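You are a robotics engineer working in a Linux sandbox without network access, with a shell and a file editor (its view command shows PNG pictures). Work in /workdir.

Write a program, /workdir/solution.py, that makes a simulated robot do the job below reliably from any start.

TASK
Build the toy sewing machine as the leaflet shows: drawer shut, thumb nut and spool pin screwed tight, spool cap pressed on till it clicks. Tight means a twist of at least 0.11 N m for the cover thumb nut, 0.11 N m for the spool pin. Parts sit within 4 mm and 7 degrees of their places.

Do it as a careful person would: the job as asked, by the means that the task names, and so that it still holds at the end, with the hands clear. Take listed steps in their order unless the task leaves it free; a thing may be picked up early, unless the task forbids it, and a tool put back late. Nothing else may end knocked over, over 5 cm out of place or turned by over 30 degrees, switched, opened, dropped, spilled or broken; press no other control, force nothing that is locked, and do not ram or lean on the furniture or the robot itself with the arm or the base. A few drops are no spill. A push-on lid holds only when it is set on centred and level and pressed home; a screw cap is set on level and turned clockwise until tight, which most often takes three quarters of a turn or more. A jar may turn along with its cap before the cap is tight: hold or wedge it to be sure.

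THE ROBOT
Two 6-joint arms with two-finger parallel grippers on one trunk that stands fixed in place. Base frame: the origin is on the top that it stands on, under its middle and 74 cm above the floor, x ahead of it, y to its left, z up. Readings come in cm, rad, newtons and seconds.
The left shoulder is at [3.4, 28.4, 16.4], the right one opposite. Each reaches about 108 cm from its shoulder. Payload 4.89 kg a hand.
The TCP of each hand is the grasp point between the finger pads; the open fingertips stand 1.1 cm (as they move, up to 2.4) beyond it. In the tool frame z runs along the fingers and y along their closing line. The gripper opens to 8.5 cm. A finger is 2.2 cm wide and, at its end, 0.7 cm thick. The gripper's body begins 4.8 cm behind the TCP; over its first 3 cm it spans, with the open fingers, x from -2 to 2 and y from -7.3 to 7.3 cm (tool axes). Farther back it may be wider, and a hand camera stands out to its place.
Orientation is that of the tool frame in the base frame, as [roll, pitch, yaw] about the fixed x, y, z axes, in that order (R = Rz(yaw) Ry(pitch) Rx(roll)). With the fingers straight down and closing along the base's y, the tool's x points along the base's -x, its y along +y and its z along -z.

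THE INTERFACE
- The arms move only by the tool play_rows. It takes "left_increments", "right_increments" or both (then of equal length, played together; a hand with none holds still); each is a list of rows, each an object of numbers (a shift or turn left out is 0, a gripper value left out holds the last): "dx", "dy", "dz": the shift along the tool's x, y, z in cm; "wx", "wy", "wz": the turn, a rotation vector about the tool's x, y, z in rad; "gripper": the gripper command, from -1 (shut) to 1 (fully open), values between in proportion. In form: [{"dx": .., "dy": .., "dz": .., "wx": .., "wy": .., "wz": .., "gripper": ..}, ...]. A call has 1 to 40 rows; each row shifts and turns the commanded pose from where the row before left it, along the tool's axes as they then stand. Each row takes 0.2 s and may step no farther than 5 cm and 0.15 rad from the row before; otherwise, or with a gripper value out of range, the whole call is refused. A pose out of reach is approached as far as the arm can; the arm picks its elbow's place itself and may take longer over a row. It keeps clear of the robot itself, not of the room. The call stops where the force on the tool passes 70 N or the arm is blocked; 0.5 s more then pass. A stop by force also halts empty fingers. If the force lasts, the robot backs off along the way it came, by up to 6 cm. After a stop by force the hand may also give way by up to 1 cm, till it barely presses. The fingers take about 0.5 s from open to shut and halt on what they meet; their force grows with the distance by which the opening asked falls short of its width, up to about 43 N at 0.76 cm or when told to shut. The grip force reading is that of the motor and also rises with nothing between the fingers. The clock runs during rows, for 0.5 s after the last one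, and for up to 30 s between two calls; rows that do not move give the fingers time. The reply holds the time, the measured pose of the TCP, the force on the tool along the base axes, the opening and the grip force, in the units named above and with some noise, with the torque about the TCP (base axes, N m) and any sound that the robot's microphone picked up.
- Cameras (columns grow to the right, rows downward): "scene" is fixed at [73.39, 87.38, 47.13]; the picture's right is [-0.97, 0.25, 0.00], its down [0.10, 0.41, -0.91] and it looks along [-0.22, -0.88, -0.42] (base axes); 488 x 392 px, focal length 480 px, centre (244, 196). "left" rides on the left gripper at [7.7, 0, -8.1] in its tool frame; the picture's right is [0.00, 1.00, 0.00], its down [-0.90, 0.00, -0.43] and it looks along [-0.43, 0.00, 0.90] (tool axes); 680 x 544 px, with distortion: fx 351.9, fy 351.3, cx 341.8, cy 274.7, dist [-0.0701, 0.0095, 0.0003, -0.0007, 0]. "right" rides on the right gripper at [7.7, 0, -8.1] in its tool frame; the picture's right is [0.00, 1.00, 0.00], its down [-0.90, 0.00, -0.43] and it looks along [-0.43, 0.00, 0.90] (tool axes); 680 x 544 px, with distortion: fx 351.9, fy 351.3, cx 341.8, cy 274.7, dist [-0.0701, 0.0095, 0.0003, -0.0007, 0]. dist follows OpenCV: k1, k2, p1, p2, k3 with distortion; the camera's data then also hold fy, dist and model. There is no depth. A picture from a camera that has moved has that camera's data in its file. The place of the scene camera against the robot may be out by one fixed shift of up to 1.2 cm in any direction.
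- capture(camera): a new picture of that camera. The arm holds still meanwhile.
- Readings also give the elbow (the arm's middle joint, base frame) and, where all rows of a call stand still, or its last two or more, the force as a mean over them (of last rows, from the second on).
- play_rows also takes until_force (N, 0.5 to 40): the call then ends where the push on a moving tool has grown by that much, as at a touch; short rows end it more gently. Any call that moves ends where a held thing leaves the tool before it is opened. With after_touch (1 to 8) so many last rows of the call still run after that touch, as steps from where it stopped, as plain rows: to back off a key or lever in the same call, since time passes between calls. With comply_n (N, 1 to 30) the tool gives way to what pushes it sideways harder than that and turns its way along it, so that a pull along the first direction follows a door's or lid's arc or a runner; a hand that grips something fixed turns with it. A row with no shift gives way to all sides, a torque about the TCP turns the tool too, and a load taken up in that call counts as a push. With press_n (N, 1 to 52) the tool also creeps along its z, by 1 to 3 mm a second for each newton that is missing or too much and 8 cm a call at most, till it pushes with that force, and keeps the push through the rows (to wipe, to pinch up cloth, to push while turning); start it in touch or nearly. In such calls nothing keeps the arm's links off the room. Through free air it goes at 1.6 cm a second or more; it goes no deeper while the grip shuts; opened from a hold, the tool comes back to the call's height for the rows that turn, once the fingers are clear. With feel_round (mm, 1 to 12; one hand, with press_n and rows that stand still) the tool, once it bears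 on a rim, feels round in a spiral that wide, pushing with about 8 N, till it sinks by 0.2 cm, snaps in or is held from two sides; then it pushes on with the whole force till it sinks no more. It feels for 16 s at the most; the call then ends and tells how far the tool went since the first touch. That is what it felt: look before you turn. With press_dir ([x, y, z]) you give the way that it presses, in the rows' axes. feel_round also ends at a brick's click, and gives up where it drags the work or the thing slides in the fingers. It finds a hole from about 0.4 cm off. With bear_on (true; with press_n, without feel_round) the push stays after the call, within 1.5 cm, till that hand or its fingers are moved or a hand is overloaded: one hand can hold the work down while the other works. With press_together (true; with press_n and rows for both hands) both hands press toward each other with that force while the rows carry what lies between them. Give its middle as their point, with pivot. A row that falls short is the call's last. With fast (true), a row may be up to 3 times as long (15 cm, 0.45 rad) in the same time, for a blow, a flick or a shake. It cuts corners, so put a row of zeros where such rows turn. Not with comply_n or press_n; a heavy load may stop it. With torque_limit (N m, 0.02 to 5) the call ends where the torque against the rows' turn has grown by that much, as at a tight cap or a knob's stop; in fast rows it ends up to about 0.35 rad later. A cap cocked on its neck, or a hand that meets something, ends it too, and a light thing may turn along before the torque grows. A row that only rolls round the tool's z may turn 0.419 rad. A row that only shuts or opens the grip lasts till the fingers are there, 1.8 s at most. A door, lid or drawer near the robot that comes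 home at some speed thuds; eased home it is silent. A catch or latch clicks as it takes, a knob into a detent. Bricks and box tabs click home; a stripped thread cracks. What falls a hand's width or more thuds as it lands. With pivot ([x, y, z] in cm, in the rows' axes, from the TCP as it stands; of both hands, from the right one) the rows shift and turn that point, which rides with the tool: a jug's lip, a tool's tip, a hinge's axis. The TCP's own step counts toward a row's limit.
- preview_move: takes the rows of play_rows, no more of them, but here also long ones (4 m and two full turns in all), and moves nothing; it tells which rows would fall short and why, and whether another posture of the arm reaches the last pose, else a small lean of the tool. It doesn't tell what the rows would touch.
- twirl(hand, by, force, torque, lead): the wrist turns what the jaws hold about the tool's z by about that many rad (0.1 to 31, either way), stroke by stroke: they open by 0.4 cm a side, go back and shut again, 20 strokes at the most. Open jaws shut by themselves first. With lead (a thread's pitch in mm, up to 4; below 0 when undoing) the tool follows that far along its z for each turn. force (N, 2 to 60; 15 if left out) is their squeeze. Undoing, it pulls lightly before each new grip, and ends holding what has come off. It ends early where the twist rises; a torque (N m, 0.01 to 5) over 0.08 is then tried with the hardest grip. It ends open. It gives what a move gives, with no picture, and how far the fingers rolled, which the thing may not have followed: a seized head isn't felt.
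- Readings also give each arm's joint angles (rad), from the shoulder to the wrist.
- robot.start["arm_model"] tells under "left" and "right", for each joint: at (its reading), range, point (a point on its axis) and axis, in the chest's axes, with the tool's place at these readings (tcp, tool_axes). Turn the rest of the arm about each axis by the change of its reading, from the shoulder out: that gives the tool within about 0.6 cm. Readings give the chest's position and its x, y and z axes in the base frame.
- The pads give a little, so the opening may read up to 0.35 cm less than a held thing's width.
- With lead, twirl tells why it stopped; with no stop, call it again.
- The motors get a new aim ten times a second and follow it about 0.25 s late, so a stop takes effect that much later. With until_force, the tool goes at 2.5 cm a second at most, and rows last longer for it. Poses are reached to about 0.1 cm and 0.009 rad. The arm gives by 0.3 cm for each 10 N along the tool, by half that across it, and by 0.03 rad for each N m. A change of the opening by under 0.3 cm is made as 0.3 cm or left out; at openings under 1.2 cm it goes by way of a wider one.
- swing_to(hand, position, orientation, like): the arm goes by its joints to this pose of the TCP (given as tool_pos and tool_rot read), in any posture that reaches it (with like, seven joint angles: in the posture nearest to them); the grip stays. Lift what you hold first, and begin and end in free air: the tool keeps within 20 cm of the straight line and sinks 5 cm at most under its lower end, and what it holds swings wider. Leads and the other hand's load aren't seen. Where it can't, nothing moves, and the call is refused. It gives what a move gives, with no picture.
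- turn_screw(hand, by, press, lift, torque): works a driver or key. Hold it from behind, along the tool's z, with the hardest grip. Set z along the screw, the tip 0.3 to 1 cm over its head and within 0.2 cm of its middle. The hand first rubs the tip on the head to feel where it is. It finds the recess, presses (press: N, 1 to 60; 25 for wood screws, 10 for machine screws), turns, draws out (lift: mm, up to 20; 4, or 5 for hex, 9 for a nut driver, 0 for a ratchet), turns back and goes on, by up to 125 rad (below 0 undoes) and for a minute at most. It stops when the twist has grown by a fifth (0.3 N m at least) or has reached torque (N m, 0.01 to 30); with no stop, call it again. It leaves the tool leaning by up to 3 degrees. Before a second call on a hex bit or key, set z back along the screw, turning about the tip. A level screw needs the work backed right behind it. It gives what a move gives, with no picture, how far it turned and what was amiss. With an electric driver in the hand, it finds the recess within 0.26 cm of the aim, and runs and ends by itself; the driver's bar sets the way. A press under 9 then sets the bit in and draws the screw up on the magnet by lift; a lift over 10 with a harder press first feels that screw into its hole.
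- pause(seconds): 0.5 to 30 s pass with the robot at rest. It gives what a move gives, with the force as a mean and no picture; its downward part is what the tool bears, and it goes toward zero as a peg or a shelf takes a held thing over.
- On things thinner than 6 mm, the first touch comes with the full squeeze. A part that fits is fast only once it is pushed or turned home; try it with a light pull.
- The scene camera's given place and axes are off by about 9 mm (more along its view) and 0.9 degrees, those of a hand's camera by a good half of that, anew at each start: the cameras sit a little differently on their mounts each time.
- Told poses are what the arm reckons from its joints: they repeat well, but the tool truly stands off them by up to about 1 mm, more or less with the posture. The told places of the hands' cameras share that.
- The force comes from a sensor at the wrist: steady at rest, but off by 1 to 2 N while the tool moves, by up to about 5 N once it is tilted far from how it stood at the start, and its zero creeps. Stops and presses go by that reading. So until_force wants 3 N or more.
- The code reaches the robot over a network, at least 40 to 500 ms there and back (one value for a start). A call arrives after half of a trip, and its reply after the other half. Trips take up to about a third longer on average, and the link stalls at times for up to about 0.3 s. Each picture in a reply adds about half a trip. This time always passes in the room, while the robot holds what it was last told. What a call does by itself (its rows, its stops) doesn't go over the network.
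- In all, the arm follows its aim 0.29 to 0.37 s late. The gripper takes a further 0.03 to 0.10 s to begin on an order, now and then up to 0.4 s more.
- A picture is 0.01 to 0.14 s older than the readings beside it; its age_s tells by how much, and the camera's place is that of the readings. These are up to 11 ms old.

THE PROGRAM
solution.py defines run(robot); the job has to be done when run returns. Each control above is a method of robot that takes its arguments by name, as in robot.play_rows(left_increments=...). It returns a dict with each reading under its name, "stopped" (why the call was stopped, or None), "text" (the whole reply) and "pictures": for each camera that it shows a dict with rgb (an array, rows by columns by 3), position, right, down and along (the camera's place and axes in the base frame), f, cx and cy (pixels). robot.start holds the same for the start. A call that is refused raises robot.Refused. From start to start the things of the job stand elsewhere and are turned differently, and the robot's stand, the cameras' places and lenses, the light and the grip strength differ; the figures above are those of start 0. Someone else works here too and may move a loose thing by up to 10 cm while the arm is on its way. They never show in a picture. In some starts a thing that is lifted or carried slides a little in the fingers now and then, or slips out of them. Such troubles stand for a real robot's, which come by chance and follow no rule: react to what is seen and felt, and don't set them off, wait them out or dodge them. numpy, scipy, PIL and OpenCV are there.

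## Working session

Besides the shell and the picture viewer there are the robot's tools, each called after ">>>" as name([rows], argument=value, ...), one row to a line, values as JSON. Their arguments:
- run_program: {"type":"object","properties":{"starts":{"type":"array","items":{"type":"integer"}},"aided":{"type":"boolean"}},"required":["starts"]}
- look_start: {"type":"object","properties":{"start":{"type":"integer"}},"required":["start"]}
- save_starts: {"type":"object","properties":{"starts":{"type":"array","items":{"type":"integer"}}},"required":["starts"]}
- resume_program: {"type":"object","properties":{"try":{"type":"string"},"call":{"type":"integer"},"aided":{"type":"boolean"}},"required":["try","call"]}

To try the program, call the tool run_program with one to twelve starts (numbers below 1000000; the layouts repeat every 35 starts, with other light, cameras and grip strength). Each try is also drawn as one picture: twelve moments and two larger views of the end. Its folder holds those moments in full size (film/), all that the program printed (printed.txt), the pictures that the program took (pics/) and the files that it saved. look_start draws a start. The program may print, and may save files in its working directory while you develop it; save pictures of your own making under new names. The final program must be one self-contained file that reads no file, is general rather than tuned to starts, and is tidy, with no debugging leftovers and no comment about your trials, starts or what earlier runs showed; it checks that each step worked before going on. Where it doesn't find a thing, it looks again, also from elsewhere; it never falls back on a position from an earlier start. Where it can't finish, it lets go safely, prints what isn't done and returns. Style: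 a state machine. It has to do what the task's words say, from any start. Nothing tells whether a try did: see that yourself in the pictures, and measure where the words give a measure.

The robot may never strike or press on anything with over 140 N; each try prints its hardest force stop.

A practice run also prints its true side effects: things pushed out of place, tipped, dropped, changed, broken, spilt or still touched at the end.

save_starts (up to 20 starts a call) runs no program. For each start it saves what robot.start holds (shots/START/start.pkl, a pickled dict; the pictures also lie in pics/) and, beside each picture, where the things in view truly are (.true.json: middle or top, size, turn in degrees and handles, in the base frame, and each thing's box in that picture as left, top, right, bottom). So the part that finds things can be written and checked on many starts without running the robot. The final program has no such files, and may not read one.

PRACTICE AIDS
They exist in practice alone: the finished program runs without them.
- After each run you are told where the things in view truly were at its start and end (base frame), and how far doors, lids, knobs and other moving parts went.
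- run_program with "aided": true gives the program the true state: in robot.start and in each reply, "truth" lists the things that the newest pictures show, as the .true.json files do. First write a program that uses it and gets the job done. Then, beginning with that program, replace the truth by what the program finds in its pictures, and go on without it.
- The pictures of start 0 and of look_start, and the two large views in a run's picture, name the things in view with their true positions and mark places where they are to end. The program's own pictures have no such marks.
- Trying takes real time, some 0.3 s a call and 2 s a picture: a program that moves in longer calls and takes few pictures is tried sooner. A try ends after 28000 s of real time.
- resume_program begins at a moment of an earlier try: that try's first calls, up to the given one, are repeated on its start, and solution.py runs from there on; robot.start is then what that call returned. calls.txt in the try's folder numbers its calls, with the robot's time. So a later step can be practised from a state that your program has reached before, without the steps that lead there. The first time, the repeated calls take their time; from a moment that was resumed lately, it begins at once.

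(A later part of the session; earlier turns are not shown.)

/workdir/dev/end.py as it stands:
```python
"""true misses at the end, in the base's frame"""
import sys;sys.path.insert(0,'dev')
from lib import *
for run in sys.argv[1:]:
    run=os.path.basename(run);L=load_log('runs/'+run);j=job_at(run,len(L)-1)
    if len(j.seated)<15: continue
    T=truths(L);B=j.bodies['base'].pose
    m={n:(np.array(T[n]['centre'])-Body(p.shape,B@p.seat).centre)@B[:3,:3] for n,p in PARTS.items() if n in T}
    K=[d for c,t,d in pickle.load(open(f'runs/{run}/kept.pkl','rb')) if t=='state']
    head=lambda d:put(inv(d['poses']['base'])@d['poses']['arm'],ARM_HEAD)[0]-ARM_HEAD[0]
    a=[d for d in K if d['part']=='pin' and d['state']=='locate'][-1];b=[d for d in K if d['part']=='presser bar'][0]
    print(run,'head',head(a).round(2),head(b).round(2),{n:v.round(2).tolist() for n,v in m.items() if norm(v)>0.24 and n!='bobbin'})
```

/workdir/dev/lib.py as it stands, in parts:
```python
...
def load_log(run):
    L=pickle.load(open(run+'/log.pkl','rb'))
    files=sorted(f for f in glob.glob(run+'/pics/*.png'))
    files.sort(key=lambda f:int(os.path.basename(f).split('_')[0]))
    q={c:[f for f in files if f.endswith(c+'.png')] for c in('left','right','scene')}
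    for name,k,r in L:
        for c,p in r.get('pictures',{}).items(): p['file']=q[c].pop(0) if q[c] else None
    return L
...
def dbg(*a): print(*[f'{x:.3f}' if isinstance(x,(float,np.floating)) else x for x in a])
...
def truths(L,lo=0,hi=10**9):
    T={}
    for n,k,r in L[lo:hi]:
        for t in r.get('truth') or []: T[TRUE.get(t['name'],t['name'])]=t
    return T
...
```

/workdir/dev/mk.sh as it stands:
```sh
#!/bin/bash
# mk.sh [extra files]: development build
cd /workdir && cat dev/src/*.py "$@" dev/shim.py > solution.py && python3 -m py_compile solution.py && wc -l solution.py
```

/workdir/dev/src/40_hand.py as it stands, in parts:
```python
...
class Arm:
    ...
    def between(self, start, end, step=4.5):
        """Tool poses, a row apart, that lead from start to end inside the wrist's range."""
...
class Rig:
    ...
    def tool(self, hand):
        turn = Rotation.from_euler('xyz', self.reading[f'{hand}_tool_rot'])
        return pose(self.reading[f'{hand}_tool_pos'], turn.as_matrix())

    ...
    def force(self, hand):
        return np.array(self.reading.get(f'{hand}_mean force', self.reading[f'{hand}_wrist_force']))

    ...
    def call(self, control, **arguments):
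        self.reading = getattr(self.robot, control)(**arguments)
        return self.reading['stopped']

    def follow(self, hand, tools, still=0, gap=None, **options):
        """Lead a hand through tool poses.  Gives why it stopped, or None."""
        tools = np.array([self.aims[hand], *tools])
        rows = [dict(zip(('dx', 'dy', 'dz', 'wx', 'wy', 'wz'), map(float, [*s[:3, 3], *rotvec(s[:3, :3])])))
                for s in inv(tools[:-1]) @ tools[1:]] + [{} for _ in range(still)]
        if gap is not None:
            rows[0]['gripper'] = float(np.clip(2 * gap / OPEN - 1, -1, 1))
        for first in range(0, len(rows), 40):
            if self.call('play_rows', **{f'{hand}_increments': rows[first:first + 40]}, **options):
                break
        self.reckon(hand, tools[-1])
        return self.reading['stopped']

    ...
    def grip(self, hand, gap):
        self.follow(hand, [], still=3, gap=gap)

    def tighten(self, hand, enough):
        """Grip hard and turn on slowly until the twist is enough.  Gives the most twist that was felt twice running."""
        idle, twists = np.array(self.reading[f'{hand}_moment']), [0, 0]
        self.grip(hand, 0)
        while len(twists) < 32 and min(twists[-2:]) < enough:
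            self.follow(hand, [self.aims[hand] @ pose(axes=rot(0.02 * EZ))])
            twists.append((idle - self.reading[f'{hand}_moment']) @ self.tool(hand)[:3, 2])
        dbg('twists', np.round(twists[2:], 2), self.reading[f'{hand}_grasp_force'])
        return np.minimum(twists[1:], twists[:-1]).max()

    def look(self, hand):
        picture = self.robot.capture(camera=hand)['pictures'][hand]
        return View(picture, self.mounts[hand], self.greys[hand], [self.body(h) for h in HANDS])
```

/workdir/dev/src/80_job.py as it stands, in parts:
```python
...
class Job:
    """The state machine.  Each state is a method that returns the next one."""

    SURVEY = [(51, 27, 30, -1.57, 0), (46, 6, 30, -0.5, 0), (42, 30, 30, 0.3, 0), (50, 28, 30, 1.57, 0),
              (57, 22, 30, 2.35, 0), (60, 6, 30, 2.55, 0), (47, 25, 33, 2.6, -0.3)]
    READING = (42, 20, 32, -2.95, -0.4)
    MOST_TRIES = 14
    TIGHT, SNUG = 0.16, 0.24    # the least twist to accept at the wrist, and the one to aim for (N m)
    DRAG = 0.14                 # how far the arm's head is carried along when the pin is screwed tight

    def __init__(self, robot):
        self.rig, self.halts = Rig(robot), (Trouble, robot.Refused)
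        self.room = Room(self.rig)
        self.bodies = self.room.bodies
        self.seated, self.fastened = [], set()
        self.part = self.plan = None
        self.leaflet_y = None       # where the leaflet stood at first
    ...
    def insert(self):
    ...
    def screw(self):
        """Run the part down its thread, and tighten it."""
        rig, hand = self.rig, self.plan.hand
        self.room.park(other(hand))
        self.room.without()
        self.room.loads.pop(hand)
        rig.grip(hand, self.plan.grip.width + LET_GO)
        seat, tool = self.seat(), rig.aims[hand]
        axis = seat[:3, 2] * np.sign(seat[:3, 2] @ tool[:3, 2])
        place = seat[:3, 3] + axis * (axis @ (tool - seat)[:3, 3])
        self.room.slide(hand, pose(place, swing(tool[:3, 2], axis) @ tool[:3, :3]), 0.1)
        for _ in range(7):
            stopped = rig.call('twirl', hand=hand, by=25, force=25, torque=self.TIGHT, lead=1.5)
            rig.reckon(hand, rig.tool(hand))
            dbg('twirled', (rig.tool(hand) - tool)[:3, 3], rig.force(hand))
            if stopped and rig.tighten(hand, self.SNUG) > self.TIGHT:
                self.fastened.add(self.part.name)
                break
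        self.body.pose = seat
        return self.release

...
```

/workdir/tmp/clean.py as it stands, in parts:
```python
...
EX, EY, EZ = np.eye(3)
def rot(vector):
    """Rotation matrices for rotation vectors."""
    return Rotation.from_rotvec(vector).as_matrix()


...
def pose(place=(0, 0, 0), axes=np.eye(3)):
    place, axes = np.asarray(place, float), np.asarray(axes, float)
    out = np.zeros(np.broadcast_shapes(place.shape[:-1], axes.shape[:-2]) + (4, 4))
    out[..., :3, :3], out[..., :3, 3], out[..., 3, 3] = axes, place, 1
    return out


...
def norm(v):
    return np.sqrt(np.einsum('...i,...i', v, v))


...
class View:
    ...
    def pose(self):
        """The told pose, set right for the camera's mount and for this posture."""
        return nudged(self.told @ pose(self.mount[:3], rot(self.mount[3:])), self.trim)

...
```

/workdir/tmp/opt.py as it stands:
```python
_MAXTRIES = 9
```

```bash
cd /workdir && cat > tmp/t58.py <<'E'
import sys;sys.path.insert(0,'dev')
from lib import *
for run in sys.argv[1:]:
    L=load_log(run)
    tw=[i for i,(n,k,r) in enumerate(L) if n=='twirl' and r.get('stopped')]
    for i in tw:
        h=L[i][1]['hand'];out=[];j=i
        part='nut' if i==tw[0] and len(tw)>1 else 'pin'
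        y0=truths(L,i,i+1)[part]['yaw']
        while j<i+2 or (L[j][0]=='play_rows' and len(L[j][1][h+'_increments'])==1):
            T=truths(L,j,j+1);r=L[j][2]
            out.append(f"{int((y0-T[part]['yaw']+180)%360-180)}:{r[h+'_moment'][2]-L[i][2][h+'_moment'][2]:.2f}".replace('0.','.'));j+=1
        print(run[5:],part,' '.join(out[2:]),'Fz',L[j-1][2][h+'_wrist_force'],L[j-1][2][h+'_moment'])
E
python3 tmp/t58.py runs/033* runs/032*
```

```text
033_start10 nut 1:.18 2:.18 2:.18 2:.16 2:.18 2:.11 3:.13 3:.16 3:.12 3:.13 3:.14 3:.11 3:.13 3:.10 3:.09 4:.08 3:.07 3:.05 3:.04 3:-.02 3:.07 3:.14 3:.15 4:.21 4:.23 4:.26 5:.30 Fz [-2.9, -4.7, 2.2] [-0.02, 0.17, 0.29]
033_start10 pin 1:.18 2:.15 3:.21 4:.21 5:.21 6:.21 7:.24 7:.26 Fz [-0.1, -0.2, 0.3] [-0.03, 0.04, 0.23]
033_start16 nut 1:.24 1:.21 2:.23 2:.16 2:.20 2:.13 3:.18 3:.19 3:.18 3:.15 3:.16 3:.16 3:.15 4:.11 3:.13 4:.11 3:.11 4:.08 3:.09 4:.03 3:.04 3:-.03 3:.04 3:.08 3:.16 4:.18 4:.25 4:.30 Fz [-2.3, -3.3, 0.3] [-0.09, 0.02, 0.31]
033_start16 pin 1:.13 2:.13 3:.17 4:.14 6:.13 6:.14 8:.13 9:.17 10:.16 11:.14 12:.16 13:.16 14:.16 15:.20 16:.15 17:.17 18:.18 18:.19 18:.18 19:.19 19:.15 19:.15 19:.13 19:.11 20:.12 20:.11 20:.10 20:.11 20:.08 20:.05 Fz [-0.5, 0.5, -0.2] [-0.07, -0.14, 0.06]
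033_start19 nut 1:.14 2:.27 2:.25 Fz [-1.8, 0.9, -0.1] [0.03, 0.11, 0.22]
033_start19 pin 1:.13 2:.13 3:.15 4:.13 5:.13 6:.18 7:.13 8:.12 9:.14 10:.15 11:.16 13:.14 13:.14 15:.14 16:.21 16:.15 18:.15 19:.18 20:.22 21:.24 21:.23 22:.20 23:.23 23:.23 24:.20 25:.20 25:.19 25:.19 25:.17 25:.15 Fz [0.2, -0.9, -0.4] [0.17, 0.03, 0.14]
033_start23 nut 1:.14 2:.23 3:.27 5:.29 Fz [-4.7, 1.4, 0.4] [0.14, -0.02, 0.34]
033_start23 pin 1:.11 2:.11 3:.10 4:.09 5:.10 6:.10 8:.11 8:.09 10:.08 11:.08 12:.09 13:.12 14:.12 15:.11 17:.09 17:.13 19:.14 19:.11 21:.09 22:.19 22:.22 23:.19 23:.19 23:.17 23:.19 23:.19 23:.13 23:.18 23:.20 24:.17 Fz [-1.3, -0.8, 0.4] [0.17, -0.2, 0.21]
033_start44 nut 1:.19 2:.28 2:.27 Fz [-4.0, 0.2, 1.3] [-0.05, 0.19, 0.28]
033_start44 pin 1:.14 2:.17 3:.16 4:.22 5:.21 6:.22 7:.24 8:.23 9:.23 10:.25 11:.18 12:.22 13:.23 14:.27 15:.30 Fz [0.0, 0.3, 0.7] [-0.07, 0.02, 0.33]
033_start48 nut 1:.21 2:.29 3:.32 Fz [-3.5, 1.0, 1.0] [-0.02, 0.22, 0.31]
033_start48 pin 1:.13 2:.16 3:.13 4:.12 6:.11 7:.09 8:.10 9:.13 10:.14 11:.12 12:.16 13:.09 15:.13 15:.15 17:.12 17:.14 19:.12 20:.15 21:.19 22:.17 23:.20 24:.20 25:.16 26:.17 27:.26 28:.25 Fz [-1.1, -1.0, 1.9] [0.1, -0.14, 0.26]
032_start14 pin 1:.13 2:.13 3:.11 4:.12 6:.11 7:.11 8:.12 9:.09 10:.10 11:.09 13:.11 14:.13 15:.13 16:.12 17:.11 18:.08 19:.15 20:.16 21:.18 23:.21 24:.23 25:.28 26:.27 Fz [-0.4, -0.9, 0.7] [0.16, -0.17, 0.27]
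```

```bash
cd /workdir && python3 - <<'E'
from dev.ed import *
sub(80,"""    TIGHT, SNUG = 0.16, 0.24    # the least twist to accept at the wrist, and the one to aim for (N m)
""","""    TIGHT, SNUG = 0.16, 0.29    # the least twist to accept at the wrist, and the one to aim for (N m)
""")
sub(80,'"""Run the part down its thread, and tighten it."""','"""Run the part down its thread and tighten it.  A weak grip slips early, so less is asked each round."""')
sub(80,"        for _ in range(7):\n            stopped = rig.call('twirl'","        for least in np.linspace(self.SNUG, self.TIGHT, 7):\n            stopped = rig.call('twirl'")
sub(80,"rig.tighten(hand, self.SNUG) > self.TIGHT:","rig.tighten(hand, self.SNUG) > least:")
between(40,"    def tighten(","    def look(",'''    def tighten(self, hand, enough):
        """Grip hard and turn on slowly until the twist is enough.  Gives the most twist that was felt twice running."""
        idle, twists = np.array(self.reading[f'{hand}_moment']), np.zeros(2)
        self.grip(hand, 0)
        for _ in range(56):
            self.follow(hand, [self.aims[hand] @ pose(axes=rot(0.02 * EZ))])
            twists = np.r_[twists, (idle - self.reading[f'{hand}_moment']) @ self.tool(hand)[:3, 2]]
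            stalled = np.count_nonzero(twists > 0.75 * enough) > 14
            if stalled or twists[-2:].min() > enough:
                break
        dbg('twists', np.round(twists[2:], 2), self.reading[f'{hand}_grasp_force'])
        return np.minimum(twists[1:], twists[:-1]).max()

''')
E
python3 - <<'E'
import sys;sys.path.insert(0,'/workdir/dev')
from lib import *
for run in ('033_start23','033_start48','033_start10'):
    L=load_log('runs/'+run)
    tw=[i for i,(n,k,r) in enumerate(L) if n=='twirl']
    for i in tw+[tw[2]+8,tw[-1]+35,len(L)-1]:
        T=truths(L,i,i+1); print(run,i,{p:(T[p]['centre'],T[p]['yaw'],T[p]['tilt'],T[p]['foot_top_z']) for p in ('arm','plate') if p in T})
E
dev/mk.sh tmp/opt.py
```

```text
033_start23 458 {'arm': ([45.3, -5.6, 12.8], 89.0, 2, [8.9, 16.7]), 'plate': ([45.3, -12.5, 4.9], -90.0, 0, [4.4, 5.3])}
033_start23 459 {'arm': ([45.2, -5.6, 12.8], 89.0, 2, [8.9, 16.7]), 'plate': ([45.3, -12.5, 4.9], -90.0, 0, [4.4, 5.3])}
033_start23 460 {'arm': ([45.2, -5.6, 12.8], 90.0, 2, [8.9, 16.7]), 'plate': ([45.3, -12.5, 4.9], -90.0, 0, [4.4, 5.3])}
033_start23 537 {'arm': ([45.3, -5.6, 12.8], 90.0, 2, [8.9, 16.7]), 'plate': ([45.2, -12.4, 4.9], -90.0, 0, [4.4, 5.3])}
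033_start23 538 {'arm': ([45.2, -5.5, 12.8], 90.0, 2, [9.0, 16.6]), 'plate': ([45.2, -12.4, 4.9], -90.0, 0, [4.4, 5.3])}
033_start23 539 {'arm': ([45.2, -5.5, 12.9], 90.0, 0, [9.4, 16.5]), 'plate': ([45.2, -12.4, 4.9], -90.0, 0, [4.4, 5.3])}
033_start23 468 {'arm': ([45.1, -5.6, 12.8], 88.0, 2, [8.9, 16.7]), 'plate': ([45.3, -12.5, 4.9], -90.0, 0, [4.4, 5.3])}
033_start23 574 {'arm': ([45.2, -5.5, 12.9], 90.0, 0, [9.4, 16.5]), 'plate': ([45.2, -12.4, 4.9], -90.0, 0, [4.4, 5.3])}
033_start23 720 {'arm': ([44.9, -5.7, 12.9], 87.0, 0, [9.4, 16.5]), 'plate': ([44.6, -12.6, 4.9], -92.0, 0, [4.4, 5.3])}
033_start48 626 {'arm': ([44.8, -0.5, 12.8], 91.0, 2, [8.9, 16.7]), 'plate': ([45.4, -7.3, 4.9], 93.0, 0, [4.4, 5.3])}
033_start48 627 {'arm': ([44.8, -0.5, 12.8], 91.0, 2, [8.9, 16.7]), 'plate': ([45.4, -7.3, 4.9], 93.0, 0, [4.4, 5.3])}
033_start48 628 {'arm': ([44.8, -0.5, 12.8], 92.0, 2, [8.9, 16.7]), 'plate': ([45.3, -7.3, 4.9], 93.0, 0, [4.4, 5.3])}
033_start48 702 {'arm': ([45.0, -0.4, 12.8], 94.0, 2, [8.9, 16.7]), 'plate': ([45.3, -7.3, 4.9], 93.0, 0, [4.4, 5.3])}
033_start48 703 {'arm': ([45.0, -0.4, 12.8], 94.0, 2, [9.0, 16.6]), 'plate': ([45.3, -7.2, 4.9], 93.0, 0, [4.4, 5.3])}
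033_start48 704 {'arm': ([44.9, -0.3, 12.9], 93.0, 0, [9.3, 16.5]), 'plate': ([45.3, -7.2, 4.9], 93.0, 0, [4.4, 5.3])}
033_start48 636 {'arm': ([44.7, -0.5, 12.8], 90.0, 2, [8.9, 16.7]), 'plate': ([45.3, -7.3, 4.9], 93.0, 0, [4.4, 5.3])}
033_start48 739 {'arm': ([44.9, -0.3, 12.9], 93.0, 0, [9.4, 16.5]), 'plate': ([45.3, -7.2, 4.9], 93.0, 0, [4.4, 5.3])}
033_start48 914 {'arm': ([44.7, -0.7, 12.9], 94.0, 0, [9.4, 16.5]), 'plate': ([45.1, -7.6, 4.9], 94.0, 0, [4.4, 5.3])}
033_start10 513 {'arm': ([45.1, -0.1, 12.8], 89.0, 2, [8.9, 16.7]), 'plate': ([45.2, -7.0, 4.9], -90.0, 0, [4.4, 5.3])}
033_start10 514 {'arm': ([45.1, -0.1, 12.8], 89.0, 2, [8.9, 16.7]), 'plate': ([45.2, -7.0, 4.9], -90.0, 0, [4.4, 5.3])}
033_start10 515 {'arm': ([45.1, -0.1, 12.8], 90.0, 2, [8.9, 16.7]), 'plate': ([45.2, -7.0, 4.9], -90.0, 0, [4.4, 5.3])}
033_start10 620 {'arm': ([45.2, 0.0, 12.8], 91.0, 2, [8.9, 16.7]), 'plate': ([45.1, -6.9, 4.9], -90.0, 0, [4.4, 5.3])}
033_start10 621 {'arm': ([45.1, 0.1, 12.8], 90.0, 2, [9.0, 16.6]), 'plate': ([45.1, -6.8, 4.9], -90.0, 0, [4.4, 5.3])}
033_start10 622 {'arm': ([45.1, 0.1, 12.9], 90.0, 0, [9.4, 16.5]), 'plate': ([45.1, -6.8, 4.9], -90.0, 0, [4.4, 5.3])}
033_start10 523 {'arm': ([44.9, -0.1, 12.8], 88.0, 2, [8.9, 16.7]), 'plate': ([45.2, -6.9, 4.9], -90.0, 0, [4.4, 5.3])}
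033_start10 657 {'arm': ([45.0, 0.1, 12.9], 90.0, 0, [9.4, 16.5]), 'plate': ([45.1, -6.8, 4.9], -90.0, 0, [4.4, 5.3])}
033_start10 791 {'arm': ([45.1, 0.1, 12.9], 90.0, 0, [9.4, 16.5]), 'plate': ([45.1, -6.8, 4.9], -90.0, 0, [4.4, 5.3])}
2701 solution.py
```

>>> run_program(starts=[10,16,23,35,36,37,38,47], aided=true)

```text
start 10: the program ran to its end; ended at 2385 s after 908 calls; force stops 0; side effects: none; picture: runs/034_start10/film.png
truly, at the start (base frame, cm): toy drawer middle [62.8, -28.9, 2.0], turned -116.0 degrees; toy bobbin middle [61.9, 27.9, 1.6], turned -105.0 degrees; toy needle plate middle [59.5, -20.0, 2.2], turned 90.0 degrees; toy thimble middle [31.8, 33.3, 1.0], turned -92.0 degrees; toy pincushion middle [43.7, 36.0, 2.5], turned -160.0 degrees; toy pillar middle [39.5, 18.0, 4.9], turned 90.0 degrees; tension knob middle [57.4, 31.5, 4.0], turned 90.0 degrees; toy arm middle [38.5, -25.6, 4.6], turned 90.0 degrees; handwheel shaft middle [52.0, -24.9, 4.1], turned 90.0 degrees; top cover middle [45.5, -28.0, 1.7], turned 90.0 degrees; needle bar middle [39.0, 27.4, 6.0], turned 90.0 degrees; presser bar middle [39.0, 32.6, 6.7], turned 90.0 degrees; toy spool middle [45.4, 16.7, 3.2], turned -87.0 degrees; cover thumb nut middle [54.9, 12.6, 1.7], turned 87.0 degrees; spool pin middle [53.5, 20.2, 2.2], turned 120.0 degrees; spool cap middle [62.3, 2.6, 1.7], turned -10.0 degrees
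truly, at the end (base frame, cm): toy drawer middle [48.8, 1.1, 2.6], turned 91.0 degrees; toy needle plate middle [45.2, -6.5, 4.9], turned -89.0 degrees; toy thimble middle [49.2, 1.1, 5.5], turned -168.0 degrees; toy pincushion middle [40.9, 1.0, 5.9], turned 153.0 degrees; toy pillar middle [44.9, 7.5, 8.3], turned 91.0 degrees; tension knob middle [47.0, 7.6, 8.2], turned 89.0 degrees; toy arm middle [45.0, 0.4, 12.9], turned 91.0 degrees; handwheel shaft middle [45.7, 4.6, 13.2], turned 91.0 degrees; top cover middle [45.0, 3.1, 14.7], turned 91.0 degrees; needle bar middle [45.9, -7.7, 11.8], turned -11.0 degrees; presser bar middle [44.4, -5.3, 11.1], turned 61.0 degrees; toy spool middle [43.9, 6.5, 19.8], turned -79.0 degrees; cover thumb nut middle [44.0, 0.0, 16.1], turned 38.0 degrees; spool pin middle [43.9, 6.5, 19.1], turned -91.0 degrees; spool cap middle [43.9, 6.5, 22.8], turned 16.0 degrees
drawer: it is not to be seen in the fingers
drawer: it is not to be seen in the fingers
drawer: it is not to be seen in the fingers
drawer: it is not to be seen in the fingers
thimble: the right hand fell short: stopped in row 11 (right hand): the held thing left the tool; the commanded pose is now the measured one
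pin: it has slid in the fingers, or its seat has moved
The sewing machine is built.
calls 909 cpu 187

start 16: the program ran to its end; ended at 2250 s after 808 calls; force stops 0; side effects: none; picture: runs/034_start16/film.png
truly, at the start (base frame, cm): toy drawer middle [63.4, 0.8, 2.1], turned -131.0 degrees; toy bobbin middle [33.8, 28.8, 1.2], turned 46.0 degrees; toy needle plate middle [59.5, -10.0, 2.2], turned 90.0 degrees; toy thimble middle [41.7, 45.9, 2.1], turned 95.0 degrees; toy pincushion middle [63.4, 35.9, 2.5], turned -135.0 degrees; toy pillar middle [28.8, 34.4, 2.5], turned -33.0 degrees; tension knob middle [57.4, 41.5, 4.0], turned 90.0 degrees; toy arm middle [38.5, -15.6, 4.6], turned 90.0 degrees; handwheel shaft middle [61.8, -29.2, 1.7], turned 32.0 degrees; top cover middle [48.2, -16.5, 1.7], turned -94.0 degrees; needle bar middle [39.0, 37.4, 6.0], turned 90.0 degrees; presser bar middle [39.0, 42.6, 6.7], turned 90.0 degrees; toy spool middle [61.8, 51.0, 1.5], turned 170.0 degrees; cover thumb nut middle [34.6, 5.4, 1.7], turned 51.0 degrees; spool pin middle [62.0, 26.4, 2.2], turned -156.0 degrees; spool cap middle [59.0, 17.2, 1.7], turned -158.0 degrees
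truly, at the end (base frame, cm): toy drawer middle [49.0, 10.7, 2.6], turned 90.0 degrees; toy needle plate middle [45.2, 3.3, 4.9], turned 90.0 degrees; toy thimble middle [49.5, 10.8, 5.5], turned 88.0 degrees; toy pincushion middle [41.1, 10.7, 5.9], turned -70.0 degrees; toy pillar middle [45.3, 17.2, 8.3], turned 91.0 degrees; tension knob middle [47.3, 17.2, 8.2], turned 90.0 degrees; toy arm middle [45.2, 10.1, 12.9], turned 89.0 degrees; handwheel shaft middle [46.1, 14.4, 13.2], turned 89.0 degrees; top cover middle [45.2, 12.8, 14.7], turned 90.0 degrees; needle bar middle [45.8, 2.1, 11.8], turned -16.0 degrees; presser bar middle [44.5, 4.3, 11.1], turned 64.0 degrees; toy spool middle [44.2, 16.2, 19.8], turned -16.0 degrees; cover thumb nut middle [44.2, 9.7, 16.1], turned 82.0 degrees; spool pin middle [44.2, 16.2, 19.1], turned -138.0 degrees; spool cap middle [44.2, 16.2, 22.8], turned -107.0 degrees
bobbin: it has moved
drawer: it does not go into its seat
drawer: it does not go into its seat
pincushion: it has slid in the fingers, or its seat has moved
The sewing machine is built.
calls 809 cpu 181

start 23: the program ran to its end; ended at 2208 s after 732 calls; force stops 0; side effects: none; picture: runs/034_start23/film.png
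truly, at the start (base frame, cm): toy drawer middle [64.1, -42.0, 1.9], turned 154.0 degrees; toy bobbin middle [38.2, 10.4, 1.6], turned -45.0 degrees; toy needle plate middle [59.5, -25.0, 2.2], turned 90.0 degrees; toy thimble middle [63.4, 10.2, 2.1], turned -36.0 degrees; toy pincushion middle [62.8, -8.7, 2.5], turned -48.0 degrees; toy pillar middle [39.2, 16.6, 4.9], turned 56.0 degrees; tension knob middle [57.4, 26.5, 4.0], turned 90.0 degrees; toy arm middle [38.5, -30.6, 4.6], turned 90.0 degrees; handwheel shaft middle [52.0, -29.9, 4.1], turned 90.0 degrees; top cover middle [45.5, -33.0, 1.7], turned 90.0 degrees; needle bar middle [39.0, 22.4, 6.0], turned 90.0 degrees; presser bar middle [39.0, 27.6, 6.7], turned 90.0 degrees; toy spool middle [31.7, -5.4, 1.5], turned -89.0 degrees; cover thumb nut middle [52.4, 28.1, 1.7], turned 145.0 degrees; spool pin middle [64.2, 20.2, 2.2], turned 110.0 degrees; spool cap middle [56.6, 1.7, 1.7], turned 158.0 degrees
truly, at the end (base frame, cm): toy drawer middle [48.9, -4.2, 2.6], turned 92.0 degrees; toy needle plate middle [45.3, -11.9, 4.9], turned -88.0 degrees; toy thimble middle [49.3, -4.2, 5.5], turned 15.0 degrees; toy pincushion middle [41.0, -4.5, 5.9], turned -172.0 degrees; toy pillar middle [44.9, 2.1, 8.3], turned 92.0 degrees; tension knob middle [47.0, 2.2, 8.2], turned 92.0 degrees; toy arm middle [45.1, -5.0, 12.9], turned 91.0 degrees; handwheel shaft middle [45.8, -0.7, 13.2], turned 91.0 degrees; top cover middle [45.0, -2.3, 14.7], turned 91.0 degrees; needle bar middle [45.9, -13.1, 11.8], turned 69.0 degrees; presser bar middle [44.4, -10.9, 11.1], turned 62.0 degrees; toy spool middle [43.9, 1.1, 19.8], turned 167.0 degrees; cover thumb nut middle [44.1, -5.4, 16.1], turned 34.0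 degrees; spool pin middle [43.9, 1.1, 19.1], turned -57.0 degrees; spool cap middle [43.9, 1.1, 22.8], turned 163.0 degrees
The sewing machine is built.
calls 733 cpu 192

start 35: the program ran to its end; ended at 2340 s after 785 calls; force stops 0; side effects: none; picture: runs/034_start35/film.png
truly, at the start (base frame, cm): toy drawer middle [57.5, -28.5, 2.0], turned -148.0 degrees; toy bobbin middle [45.0, 43.7, 1.1], turned 23.0 degrees; toy needle plate middle [54.5, -15.0, 2.2], turned 90.0 degrees; toy thimble middle [60.4, 20.9, 0.9], turned 81.0 degrees; toy pincushion middle [57.9, 8.0, 2.5], turned -75.0 degrees; toy pillar middle [38.3, 25.5, 4.9], turned -106.0 degrees; tension knob middle [52.4, 36.5, 4.0], turned 90.0 degrees; toy arm middle [33.5, -20.6, 4.6], turned 90.0 degrees; handwheel shaft middle [47.0, -19.9, 4.1], turned 90.0 degrees; top cover middle [40.5, -23.0, 1.7], turned 90.0 degrees; needle bar middle [34.0, 32.4, 6.0], turned 90.0 degrees; presser bar middle [34.0, 37.6, 6.7], turned 90.0 degrees; toy spool middle [29.8, 1.5, 3.2], turned -108.0 degrees; cover thumb nut middle [54.4, 42.2, 1.7], turned -131.0 degrees; spool pin middle [48.9, 30.0, 2.2], turned 123.0 degrees; spool cap middle [51.7, 0.2, 1.7], turned -78.0 degrees
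truly, at the end (base frame, cm): toy drawer middle [43.8, 5.6, 2.6], turned 91.0 degrees; toy needle plate middle [40.1, -1.9, 4.9], turned -89.0 degrees; toy thimble middle [44.3, 5.7, 5.5], turned -108.0 degrees; toy pincushion middle [36.0, 5.6, 5.9], turned -45.0 degrees; toy pillar middle [40.0, 12.1, 8.3], turned 90.0 degrees; tension knob middle [42.1, 12.1, 8.2], turned 89.0 degrees; toy arm middle [40.1, 5.0, 12.9], turned 90.0 degrees; handwheel shaft middle [40.8, 9.2, 13.2], turned 90.0 degrees; top cover middle [40.0, 7.6, 14.7], turned 90.0 degrees; needle bar middle [40.8, -3.1, 11.8], turned -28.0 degrees; presser bar middle [39.4, -0.8, 11.1], turned 60.0 degrees; toy spool middle [39.0, 11.1, 19.8], turned -50.0 degrees; cover thumb nut middle [39.1, 4.6, 16.1], turned 115.0 degrees; spool pin middle [39.0, 11.1, 19.1], turned -78.0 degrees; spool cap middle [39.0, 11.1, 22.8], turned -76.0 degrees
The sewing machine is built.
calls 786 cpu 197

start 36: the program ran to its end; ended at 2136 s after 726 calls; force stops 0; side effects: none; picture: runs/034_start36/film.png
truly, at the start (base frame, cm): toy drawer middle [55.3, -47.0, 2.0], turned -85.0 degrees; toy bobbin middle [63.2, -2.8, 1.6], turned -59.0 degrees; toy needle plate middle [59.5, -30.0, 2.2], turned 90.0 degrees; toy thimble middle [44.1, 24.9, 2.1], turned 176.0 degrees; toy pincushion middle [60.8, 27.4, 2.5], turned -82.0 degrees; toy pillar middle [38.4, 11.4, 4.9], turned -12.0 degrees; tension knob middle [57.4, 21.5, 4.0], turned 90.0 degrees; toy arm middle [28.6, -42.9, 3.4], turned 147.0 degrees; handwheel shaft middle [52.0, -34.9, 4.1], turned 90.0 degrees; top cover middle [45.5, -38.0, 1.7], turned 90.0 degrees; needle bar middle [39.0, 17.4, 6.0],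 turned 90.0 degrees; presser bar middle [39.0, 22.6, 6.7], turned 90.0 degrees; toy spool middle [55.3, 9.8, 3.2], turned -127.0 degrees; cover thumb nut middle [50.4, 26.7, 1.7], turned 82.0 degrees; spool pin middle [58.4, 1.0, 2.2], turned -157.0 degrees; spool cap middle [56.8, -20.5, 1.7], turned 110.0 degrees
truly, at the end (base frame, cm): toy drawer middle [49.2, -9.2, 2.6], turned 90.0 degrees; toy needle plate middle [45.5, -16.8, 4.9], turned -90.0 degrees; toy thimble middle [49.8, -9.3, 5.5], turned 174.0 degrees; toy pincushion middle [41.4, -9.3, 5.9], turned -161.0 degrees; toy pillar middle [45.5, -2.8, 8.3], turned 91.0 degrees; tension knob middle [47.6, -2.8, 8.2], turned 91.0 degrees; toy arm middle [45.5, -9.9, 12.9], turned 90.0 degrees; handwheel shaft middle [46.3, -5.7, 13.2], turned 90.0 degrees; top cover middle [45.5, -7.2, 14.7], turned 90.0 degrees; needle bar middle [46.2, -18.0, 11.8], turned 92.0 degrees; presser bar middle [44.8, -15.7, 11.1], turned 69.0 degrees; toy spool middle [44.4, -3.8, 19.8], turned -159.0 degrees; cover thumb nut middle [44.5, -10.3, 16.1], turned 43.0 degrees; spool pin middle [44.5, -3.8, 19.1], turned -104.0 degrees; spool cap middle [44.5, -3.8, 22.8], turned 87.0 degrees
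The sewing machine is built.
calls 727 cpu 155

start 37: the program ran to its end; ended at 2028 s after 689 calls; force stops 0; side effects: none; picture: runs/034_start37/film.png
truly, at the start (base frame, cm): toy drawer middle [62.0, -32.2, 2.0], turned 10.0 degrees; toy bobbin middle [35.6, 15.7, 1.6], turned -27.0 degrees; toy needle plate middle [59.5, -15.0, 2.2], turned 90.0 degrees; toy thimble middle [61.0, 19.1, 2.1], turned -113.0 degrees; toy pincushion middle [54.3, 21.0, 2.5], turned -64.0 degrees; toy pillar middle [35.3, 22.6, 4.9], turned 67.0 degrees; tension knob middle [57.4, 36.5, 4.0], turned 90.0 degrees; toy arm middle [38.5, -20.6, 4.6], turned 90.0 degrees; handwheel shaft middle [52.0, -19.9, 4.1], turned 90.0 degrees; top cover middle [45.5, -23.0, 1.7], turned 90.0 degrees; needle bar middle [39.0, 32.4, 6.0], turned 90.0 degrees; presser bar middle [39.0, 37.6, 6.7], turned 90.0 degrees; toy spool middle [31.3, 32.4, 1.5], turned -89.0 degrees; cover thumb nut middle [43.2, 30.7, 1.7], turned 148.0 degrees; spool pin middle [44.9, 38.8, 2.2], turned 104.0 degrees; spool cap middle [59.4, 12.3, 1.7], turned -159.0 degrees
truly, at the end (base frame, cm): toy drawer middle [48.2, 6.2, 2.6], turned 100.0 degrees; toy bobbin middle [45.8, -1.8, 3.6], turned 14.0 degrees; toy needle plate middle [42.6, -2.5, 4.9], turned -74.0 degrees; toy thimble middle [48.7, 6.2, 5.5], turned -129.0 degrees; toy pincushion middle [40.5, 4.9, 5.9], turned -78.0 degrees; toy pillar middle [43.4, 12.0, 8.3], turned 100.0 degrees; tension knob middle [45.6, 12.3, 8.2], turned 100.0 degrees; toy arm middle [44.6, 5.0, 12.9], turned 100.0 degrees; handwheel shaft middle [44.7, 9.3, 13.2], turned 100.0 degrees; top cover middle [44.1, 7.6, 14.7], turned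 99.0 degrees; needle bar middle [46.6, -2.9, 11.8], turned -27.0 degrees; presser bar middle [44.8, -0.9, 11.1], turned 34.0 degrees; toy spool middle [42.6, 10.8, 19.8], turned -155.0 degrees; cover thumb nut middle [43.7, 4.4, 16.1], turned 92.0 degrees; spool pin middle [42.6, 10.8, 19.1], turned -92.0 degrees; spool cap middle [42.6, 10.8, 22.8], turned -141.0 degrees
spool: it has moved
The sewing machine is built.
calls 690 cpu 155

start 38: the program ran to its end; ended at 2311 s after 750 calls; force stops 0; side effects: none; picture: runs/034_start38/film.png
truly, at the start (base frame, cm): toy drawer middle [61.6, -37.4, 2.0], turned -3.0 degrees; toy bobbin middle [52.1, 26.6, 1.6], turned 107.0 degrees; toy needle plate middle [59.5, -25.0, 2.2], turned 90.0 degrees; toy thimble middle [63.0, -5.8, 2.1], turned -67.0 degrees; toy pincushion middle [49.4, 21.3, 2.5], turned -30.0 degrees; toy pillar middle [69.3, 6.0, 2.5], turned 9.0 degrees; tension knob middle [57.4, 26.5, 4.0], turned 90.0 degrees; toy arm middle [30.6, -34.8, 3.5], turned 154.0 degrees; handwheel shaft middle [52.0, -29.9, 4.1], turned 90.0 degrees; top cover middle [45.5, -33.0, 1.7], turned 90.0 degrees; needle bar middle [39.0, 22.4, 6.0], turned 90.0 degrees; presser bar middle [39.0, 27.6, 6.7], turned 90.0 degrees; toy spool middle [67.5, 15.8, 1.5], turned -98.0 degrees; cover thumb nut middle [52.8, 34.1, 1.2], turned 5.0 degrees; spool pin middle [43.7, 21.2, 2.2], turned 103.0 degrees; spool cap middle [54.6, -11.9, 1.7], turned -53.0 degrees
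truly, at the end (base frame, cm): toy drawer middle [48.9, -4.1, 2.6], turned 90.0 degrees; toy needle plate middle [45.2, -11.6, 4.9], turned -90.0 degrees; toy thimble middle [49.4, -4.1, 5.5], turned -19.0 degrees; toy pincushion middle [41.0, -4.1, 5.9], turned 174.0 degrees; toy pillar middle [45.2, 2.4, 8.3], turned 91.0 degrees; tension knob middle [47.2, 2.4, 8.2], turned 92.0 degrees; toy arm middle [45.2, -4.7, 12.9], turned 90.0 degrees; handwheel shaft middle [46.0, -0.5, 13.2], turned 90.0 degrees; top cover middle [45.2, -2.1, 14.7], turned 90.0 degrees; needle bar middle [45.9, -12.8, 11.8], turned 57.0 degrees; presser bar middle [44.5, -10.5, 11.1], turned 73.0 degrees; toy spool middle [44.1, 1.4, 19.8], turned -114.0 degrees; cover thumb nut middle [44.2, -5.1, 16.1], turned -175.0 degrees; spool pin middle [44.1, 1.4, 19.1], turned -142.0 degrees; spool cap middle [44.1, 1.4, 22.8], turned -53.0 degrees
The sewing machine is built.
calls 751 cpu 161

start 47: the program ran to its end; ended at 2433 s after 801 calls; force stops 0; side effects: none; picture: runs/034_start47/film.png
truly, at the start (base frame, cm): toy drawer middle [57.1, -39.3, 1.7], turned -44.0 degrees; toy bobbin middle [33.4, 24.5, 1.0], turned 91.0 degrees; toy needle plate middle [59.5, -20.0, 2.2], turned 90.0 degrees; toy thimble middle [66.6, -2.4, 0.9], turned 87.0 degrees; toy pincushion middle [54.7, 15.8, 2.5], turned -26.0 degrees; toy pillar middle [50.2, 29.2, 4.9], turned -57.0 degrees; tension knob middle [57.4, 31.5, 4.0], turned 90.0 degrees; toy arm middle [38.0, -29.5, 4.6], turned 87.0 degrees; handwheel shaft middle [52.0, -24.9, 4.1], turned 90.0 degrees; top cover middle [45.5, -28.0, 1.7], turned 90.0 degrees; needle bar middle [39.0, 27.4, 6.0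], turned 90.0 degrees; presser bar middle [39.0, 32.6, 6.7], turned 90.0 degrees; toy spool middle [56.6, -12.6, 3.2], turned -44.0 degrees; cover thumb nut middle [42.8, 34.2, 1.7], turned 167.0 degrees; spool pin middle [63.3, 36.1, 2.2], turned -101.0 degrees; spool cap middle [59.5, 7.1, 1.7], turned 78.0 degrees
truly, at the end (base frame, cm): toy drawer middle [49.7, 1.1, 2.6], turned 93.0 degrees; toy needle plate middle [46.2, -6.5, 4.9], turned -88.0 degrees; toy thimble middle [50.2, 1.2, 5.5], turned -58.0 degrees; toy pincushion middle [41.8, 0.7, 5.9], turned -138.0 degrees; toy pillar middle [45.6, 7.4, 8.3], turned 92.0 degrees; tension knob middle [47.8, 7.5, 8.2], turned 93.0 degrees; toy arm middle [45.9, 0.3, 12.9], turned 93.0 degrees; handwheel shaft middle [46.6, 4.6, 13.2], turned 93.0 degrees; top cover middle [45.9, 3.0, 14.7], turned 92.0 degrees; needle bar middle [47.0, -7.7, 11.8], turned 86.0 degrees; presser bar middle [45.5, -5.4, 11.1], turned 17.0 degrees; toy spool middle [44.6, 6.4, 19.8], turned -50.0 degrees; cover thumb nut middle [45.0, -0.1, 16.1], turned 178.0 degrees; spool pin middle [44.7, 6.4, 19.1], turned -30.0 degrees; spool cap middle [44.7, 6.4, 22.8], turned 53.0 degrees
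The sewing machine is built.
calls 802 cpu 163
```

```bash
cd /workdir && cat > tmp/t59.py <<'E'
import sys;sys.path.insert(0,'dev')
from lib import *
L=load_log('runs/'+sys.argv[1]);p=sys.argv[2];last=None
for i in range(len(L)):
    T=truths(L,i,i+1)
    if p in T:
        c=np.array(T[p]['centre'])
        if last is None or norm(c-last[1])>0.25: print(last and last[0],'->',i,L[i][0],c,T[p]['yaw'],T[p]['tilt']); last=[i,c]
        else: last[0]=i
E
python3 tmp/t59.py 034_start37 plate; python3 tmp/t58.py runs/034*; python3 dev/end.py runs/034*
```

```text
None -> 0 start [ 59.5 -15.    2.2] 90.0 0
139 -> 140 play_rows [ 59.6 -15.    4.7] 90.0 0
140 -> 141 play_rows [45.4 -2.   6.7] -90.0 1
148 -> 149 play_rows [45.4 -2.   6.3] -90.0 1
149 -> 150 play_rows [45.4 -2.   5.9] -90.0 1
150 -> 151 play_rows [45.4 -2.   5.1] -90.0 1
278 -> 279 play_rows [45.4 -2.   4.8] -90.0 0
316 -> 317 play_rows [45.5 -2.4  4.9] -89.0 0
384 -> 385 play_rows [45.5 -2.1  4.9] -88.0 0
421 -> 422 twirl [46.  -1.8  4.9] -79.0 0
426 -> 427 play_rows [42.8 -2.4  5.2] -71.0 8
589 -> 590 play_rows [42.6 -2.5  4.9] -74.0 0
034_start10 nut 0:.23 1:.18 1:.20 1:.20 2:.20 2:.18 2:.18 2:.16 2:.13 2:.15 2:.14 2:.12 2:.15 2:.11 2:.11 2:.08 2:.06 2:.04 2:.04 2:.02 2:-.01 2:-.01 2:.06 2:.11 2:.18 2:.17 2:.20 3:.29 3:.29 3:.31 3:.29 4:.28 4:.27 4:.29 4:.25 4:.26 4:.25 4:.20 4:.22 4:.19 4:.18 4:.17 4:.08 4:.15 4:.08 4:.13 4:.09 4:.06 4:.09 4:.08 4:.04 4:.02 4:.03 4:-.02 4:-.02 4:.05 Fz [-0.5, 0.1, 0.3] [-0.06, 0.08, 0.05]
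034_start10 pin 1:.15 2:.14 3:.15 4:.17 5:.19 6:.21 6:.20 6:.19 7:.18 7:.18 7:.17 7:.19 7:.15 7:.13 8:.14 8:.13 8:.13 8:.12 8:.13 8:.14 8:.14 8:.13 8:.13 8:.15 8:.10 8:.06 8:.09 8:.11 9:.17 9:.17 10:.21 11:.21 12:.22 13:.24 14:.27 15:.26 15:.24 16:.22 16:.19 16:.24 16:.25 17:.23 17:.23 17:.25 17:.26 17:.26 17:.25 17:.26 Fz [0.2, -0.1, 0.1] [-0.02, 0.03, 0.24]
034_start16 nut 1:.16 2:.19 2:.23 3:.23 4:.22 4:.27 6:.26 6:.31 7:.32 Fz [-3.4, -1.3, -0.3] [-0.17, 0.05, 0.32]
034_start16 pin 1:.14 2:.15 4:.14 5:.14 6:.12 7:.13 8:.11 9:.12 10:.15 11:.18 12:.17 14:.16 14:.13 16:.17 17:.21 17:.18 19:.16 19:.17 20:.13 21:.19 22:.18 22:.16 22:.13 22:.13 23:.12 23:.14 23:.10 23:.07 23:.09 23:.10 23:.03 23:.05 23:.02 23:-.01 23:.08 23:.03 24:.07 24:.02 24:.06 24:.15 24:.20 25:.23 26:.17 27:.21 28:.27 29:.25 30:.31 31:.26 32:.27 32:.26 33:.31 34:.35 Fz [-1.1, 0.2, -0.5] [-0.08, -0.14, 0.37]
034_start23 nut 2:.11 3:.39 3:.40 Fz [-4.3, 2.2, 1.1] [0.21, 0.1, 0.43]
034_start23 pin 1:.10 2:.10 3:.08 4:.09 5:.05 7:.07 8:.06 9:.07 10:.05 11:.06 12:.09 13:.08 14:.08 16:.08 17:.08 18:.09 19:.10 20:.10 21:.13 23:.13 23:.06 25:.15 26:.08 27:.05 28:.14 29:.21 30:.21 31:.17 32:.15 33:.23 34:.21 35:.18 36:.25 36:.30 37:.28 37:.24 37:.20 37:.20 37:.17 37:.17 37:.13 37:.10 37:.10 37:.06 37:.07 37:.05 37:.05 37:.17 37:.24 38:.29 38:.30 39:.32 Fz [-1.1, -0.9, -0.2] [0.13, -0.11, 0.37]
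034_start35 nut 1:.22 2:.23 2:.19 3:.24 3:.24 4:.25 4:.23 4:.22 4:.21 4:.19 4:.16 4:.18 4:.16 4:.11 4:.13 4:.10 4:.08 4:.08 4:.07 4:.07 3:.02 3:.03 4:.09 4:.12 4:.18 4:.23 5:.31 6:.29 6:.34 7:.31 Fz [-2.4, -2.0, 0.6] [-0.02, 0.26, 0.31]
034_start35 pin 1:.14 2:.14 3:.17 5:.17 5:.15 7:.17 8:.18 9:.23 10:.22 11:.26 11:.20 11:.20 12:.23 12:.19 12:.23 12:.21 12:.20 12:.17 13:.17 13:.16 13:.13 13:.15 13:.11 13:.11 13:.10 13:.10 13:.06 13:.09 13:.12 13:.08 13:.10 13:.16 13:.19 14:.21 15:.24 16:.26 16:.21 17:.27 18:.30 19:.28 20:.30 21:.22 22:.33 23:.33 Fz [1.2, -0.8, 0.1] [-0.02, 0.11, 0.34]
034_start36 nut 1:.13 2:.16 3:.17 4:.19 5:.20 5:.23 6:.24 7:.26 8:.24 9:.30 10:.33 Fz [-5.1, 0.4, -0.2] [0.09, 0.03, 0.33]
034_start36 pin 1:.14 2:.18 3:.16 4:.17 5:.16 6:.20 7:.13 8:.15 9:.17 10:.22 11:.18 12:.18 13:.24 13:.23 14:.22 14:.23 14:.18 14:.19 14:.19 14:.13 14:.18 14:.17 15:.11 15:.11 15:.13 15:.14 15:.09 15:.07 15:.12 15:.19 15:.21 16:.25 17:.20 18:.20 18:.26 19:.28 20:.30 21:.32 Fz [-0.7, -0.5, 0.3] [0.06, -0.06, 0.32]
034_start37 nut 0:.18 1:.32 2:.30 Fz [-3.2, 2.3, 0.2] [0.02, 0.15, 0.3]
034_start37 pin 1:.15 2:.14 3:.16 5:.14 6:.20 7:.21 8:.21 9:.21 10:.17 11:.26 12:.20 13:.28 14:.23 15:.30 16:.29 17:.33 18:.28 18:.31 18:.30 Fz [0.4, -0.3, -0.7] [0.03, 0.07, 0.3]
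034_start38 nut 1:.19 1:.26 1:.26 2:.26 2:.25 2:.22 2:.24 3:.23 3:.23 3:.20 3:.16 3:.19 3:.16 3:.16 3:.13 2:.12 2:.10 2:.09 2:.04 2:-.02 2:.00 2:.04 2:.08 2:.14 2:.21 3:.29 3:.27 3:.32 4:.35 Fz [-2.8, 1.4, -0.4] [0.08, 0.4, 0.39]
034_start38 pin 1:.15 2:.14 3:.15 4:.18 5:.17 6:.17 7:.17 8:.15 9:.19 10:.22 11:.25 12:.21 12:.24 12:.19 12:.20 13:.20 13:.17 13:.16 13:.11 13:.14 13:.14 13:.11 13:.08 13:.10 13:.07 13:.03 13:.06 13:.02 13:.04 13:.13 13:.21 13:.22 14:.23 15:.24 16:.23 17:.27 18:.28 19:.28 20:.30 21:.29 22:.30 23:.35 Fz [1.1, 0.9, -1.4] [-0.14, 0.19, 0.39]
034_start47 nut 1:.17 1:.22 2:.21 2:.19 2:.17 2:.16 3:.15 2:.16 2:.08 2:.11 2:.11 2:.08 3:.06 3:.07 3:.05 3:.05 3:.02 2:-.05 2:-.03 2:.02 3:.07 3:.11 3:.15 3:.24 4:.24 4:.30 4:.29 5:.32 6:.34 Fz [-2.0, 3.1, 1.3] [0.19, 0.22, 0.37]
034_start47 pin 1:.11 2:.15 3:.10 4:.12 5:.12 6:.12 7:.13 8:.15 9:.12 10:.17 11:.15 12:.16 12:.10 12:.19 13:.20 13:.17 13:.10 14:.12 14:.12 14:.10 14:.11 14:.07 14:.09 14:.11 14:.09 14:.09 15:.07 15:.07 15:.07 15:.08 15:.04 15:.06 15:.01 15:.04 15:.05 15:.08 15:.14 16:.19 17:.19 18:.20 18:.20 19:.18 19:.19 20:.23 20:.21 21:.24 22:.24 23:.25 23:.26 23:.25 24:.16 24:.27 24:.26 24:.25 24:.23 24:.22 Fz [0.3, -0.5, -0.7] [-0.02, 0.08, 0.24]
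034_start10 head [ 0.19  0.04 10.01] [ 0.04  0.01 10.43] {}
034_start16 head [ 0.07  0.02 10.02] [-0.11 -0.04 10.46] {}
034_start23 head [ 0.05 -0.   10.03] [-0.12 -0.01 10.37] {}
034_start35 head [ 0.04  0.02 10.04] [-0.09 -0.03 10.46] {}
034_start36 head [ 0.2   0.01 10.02] [ 0.07 -0.   10.43] {}
034_start37 head [ 0.05  0.01 10.  ] [-0.11 -0.02 10.4 ] {'plate': [-3.27, -0.14, 0.03]}
034_start38 head [ 0.12 -0.01 10.06] [-0.02 -0.03 10.42] {}
034_start47 head [ 0.18  0.   10.01] [ 0.   -0.04 10.42] {}
```

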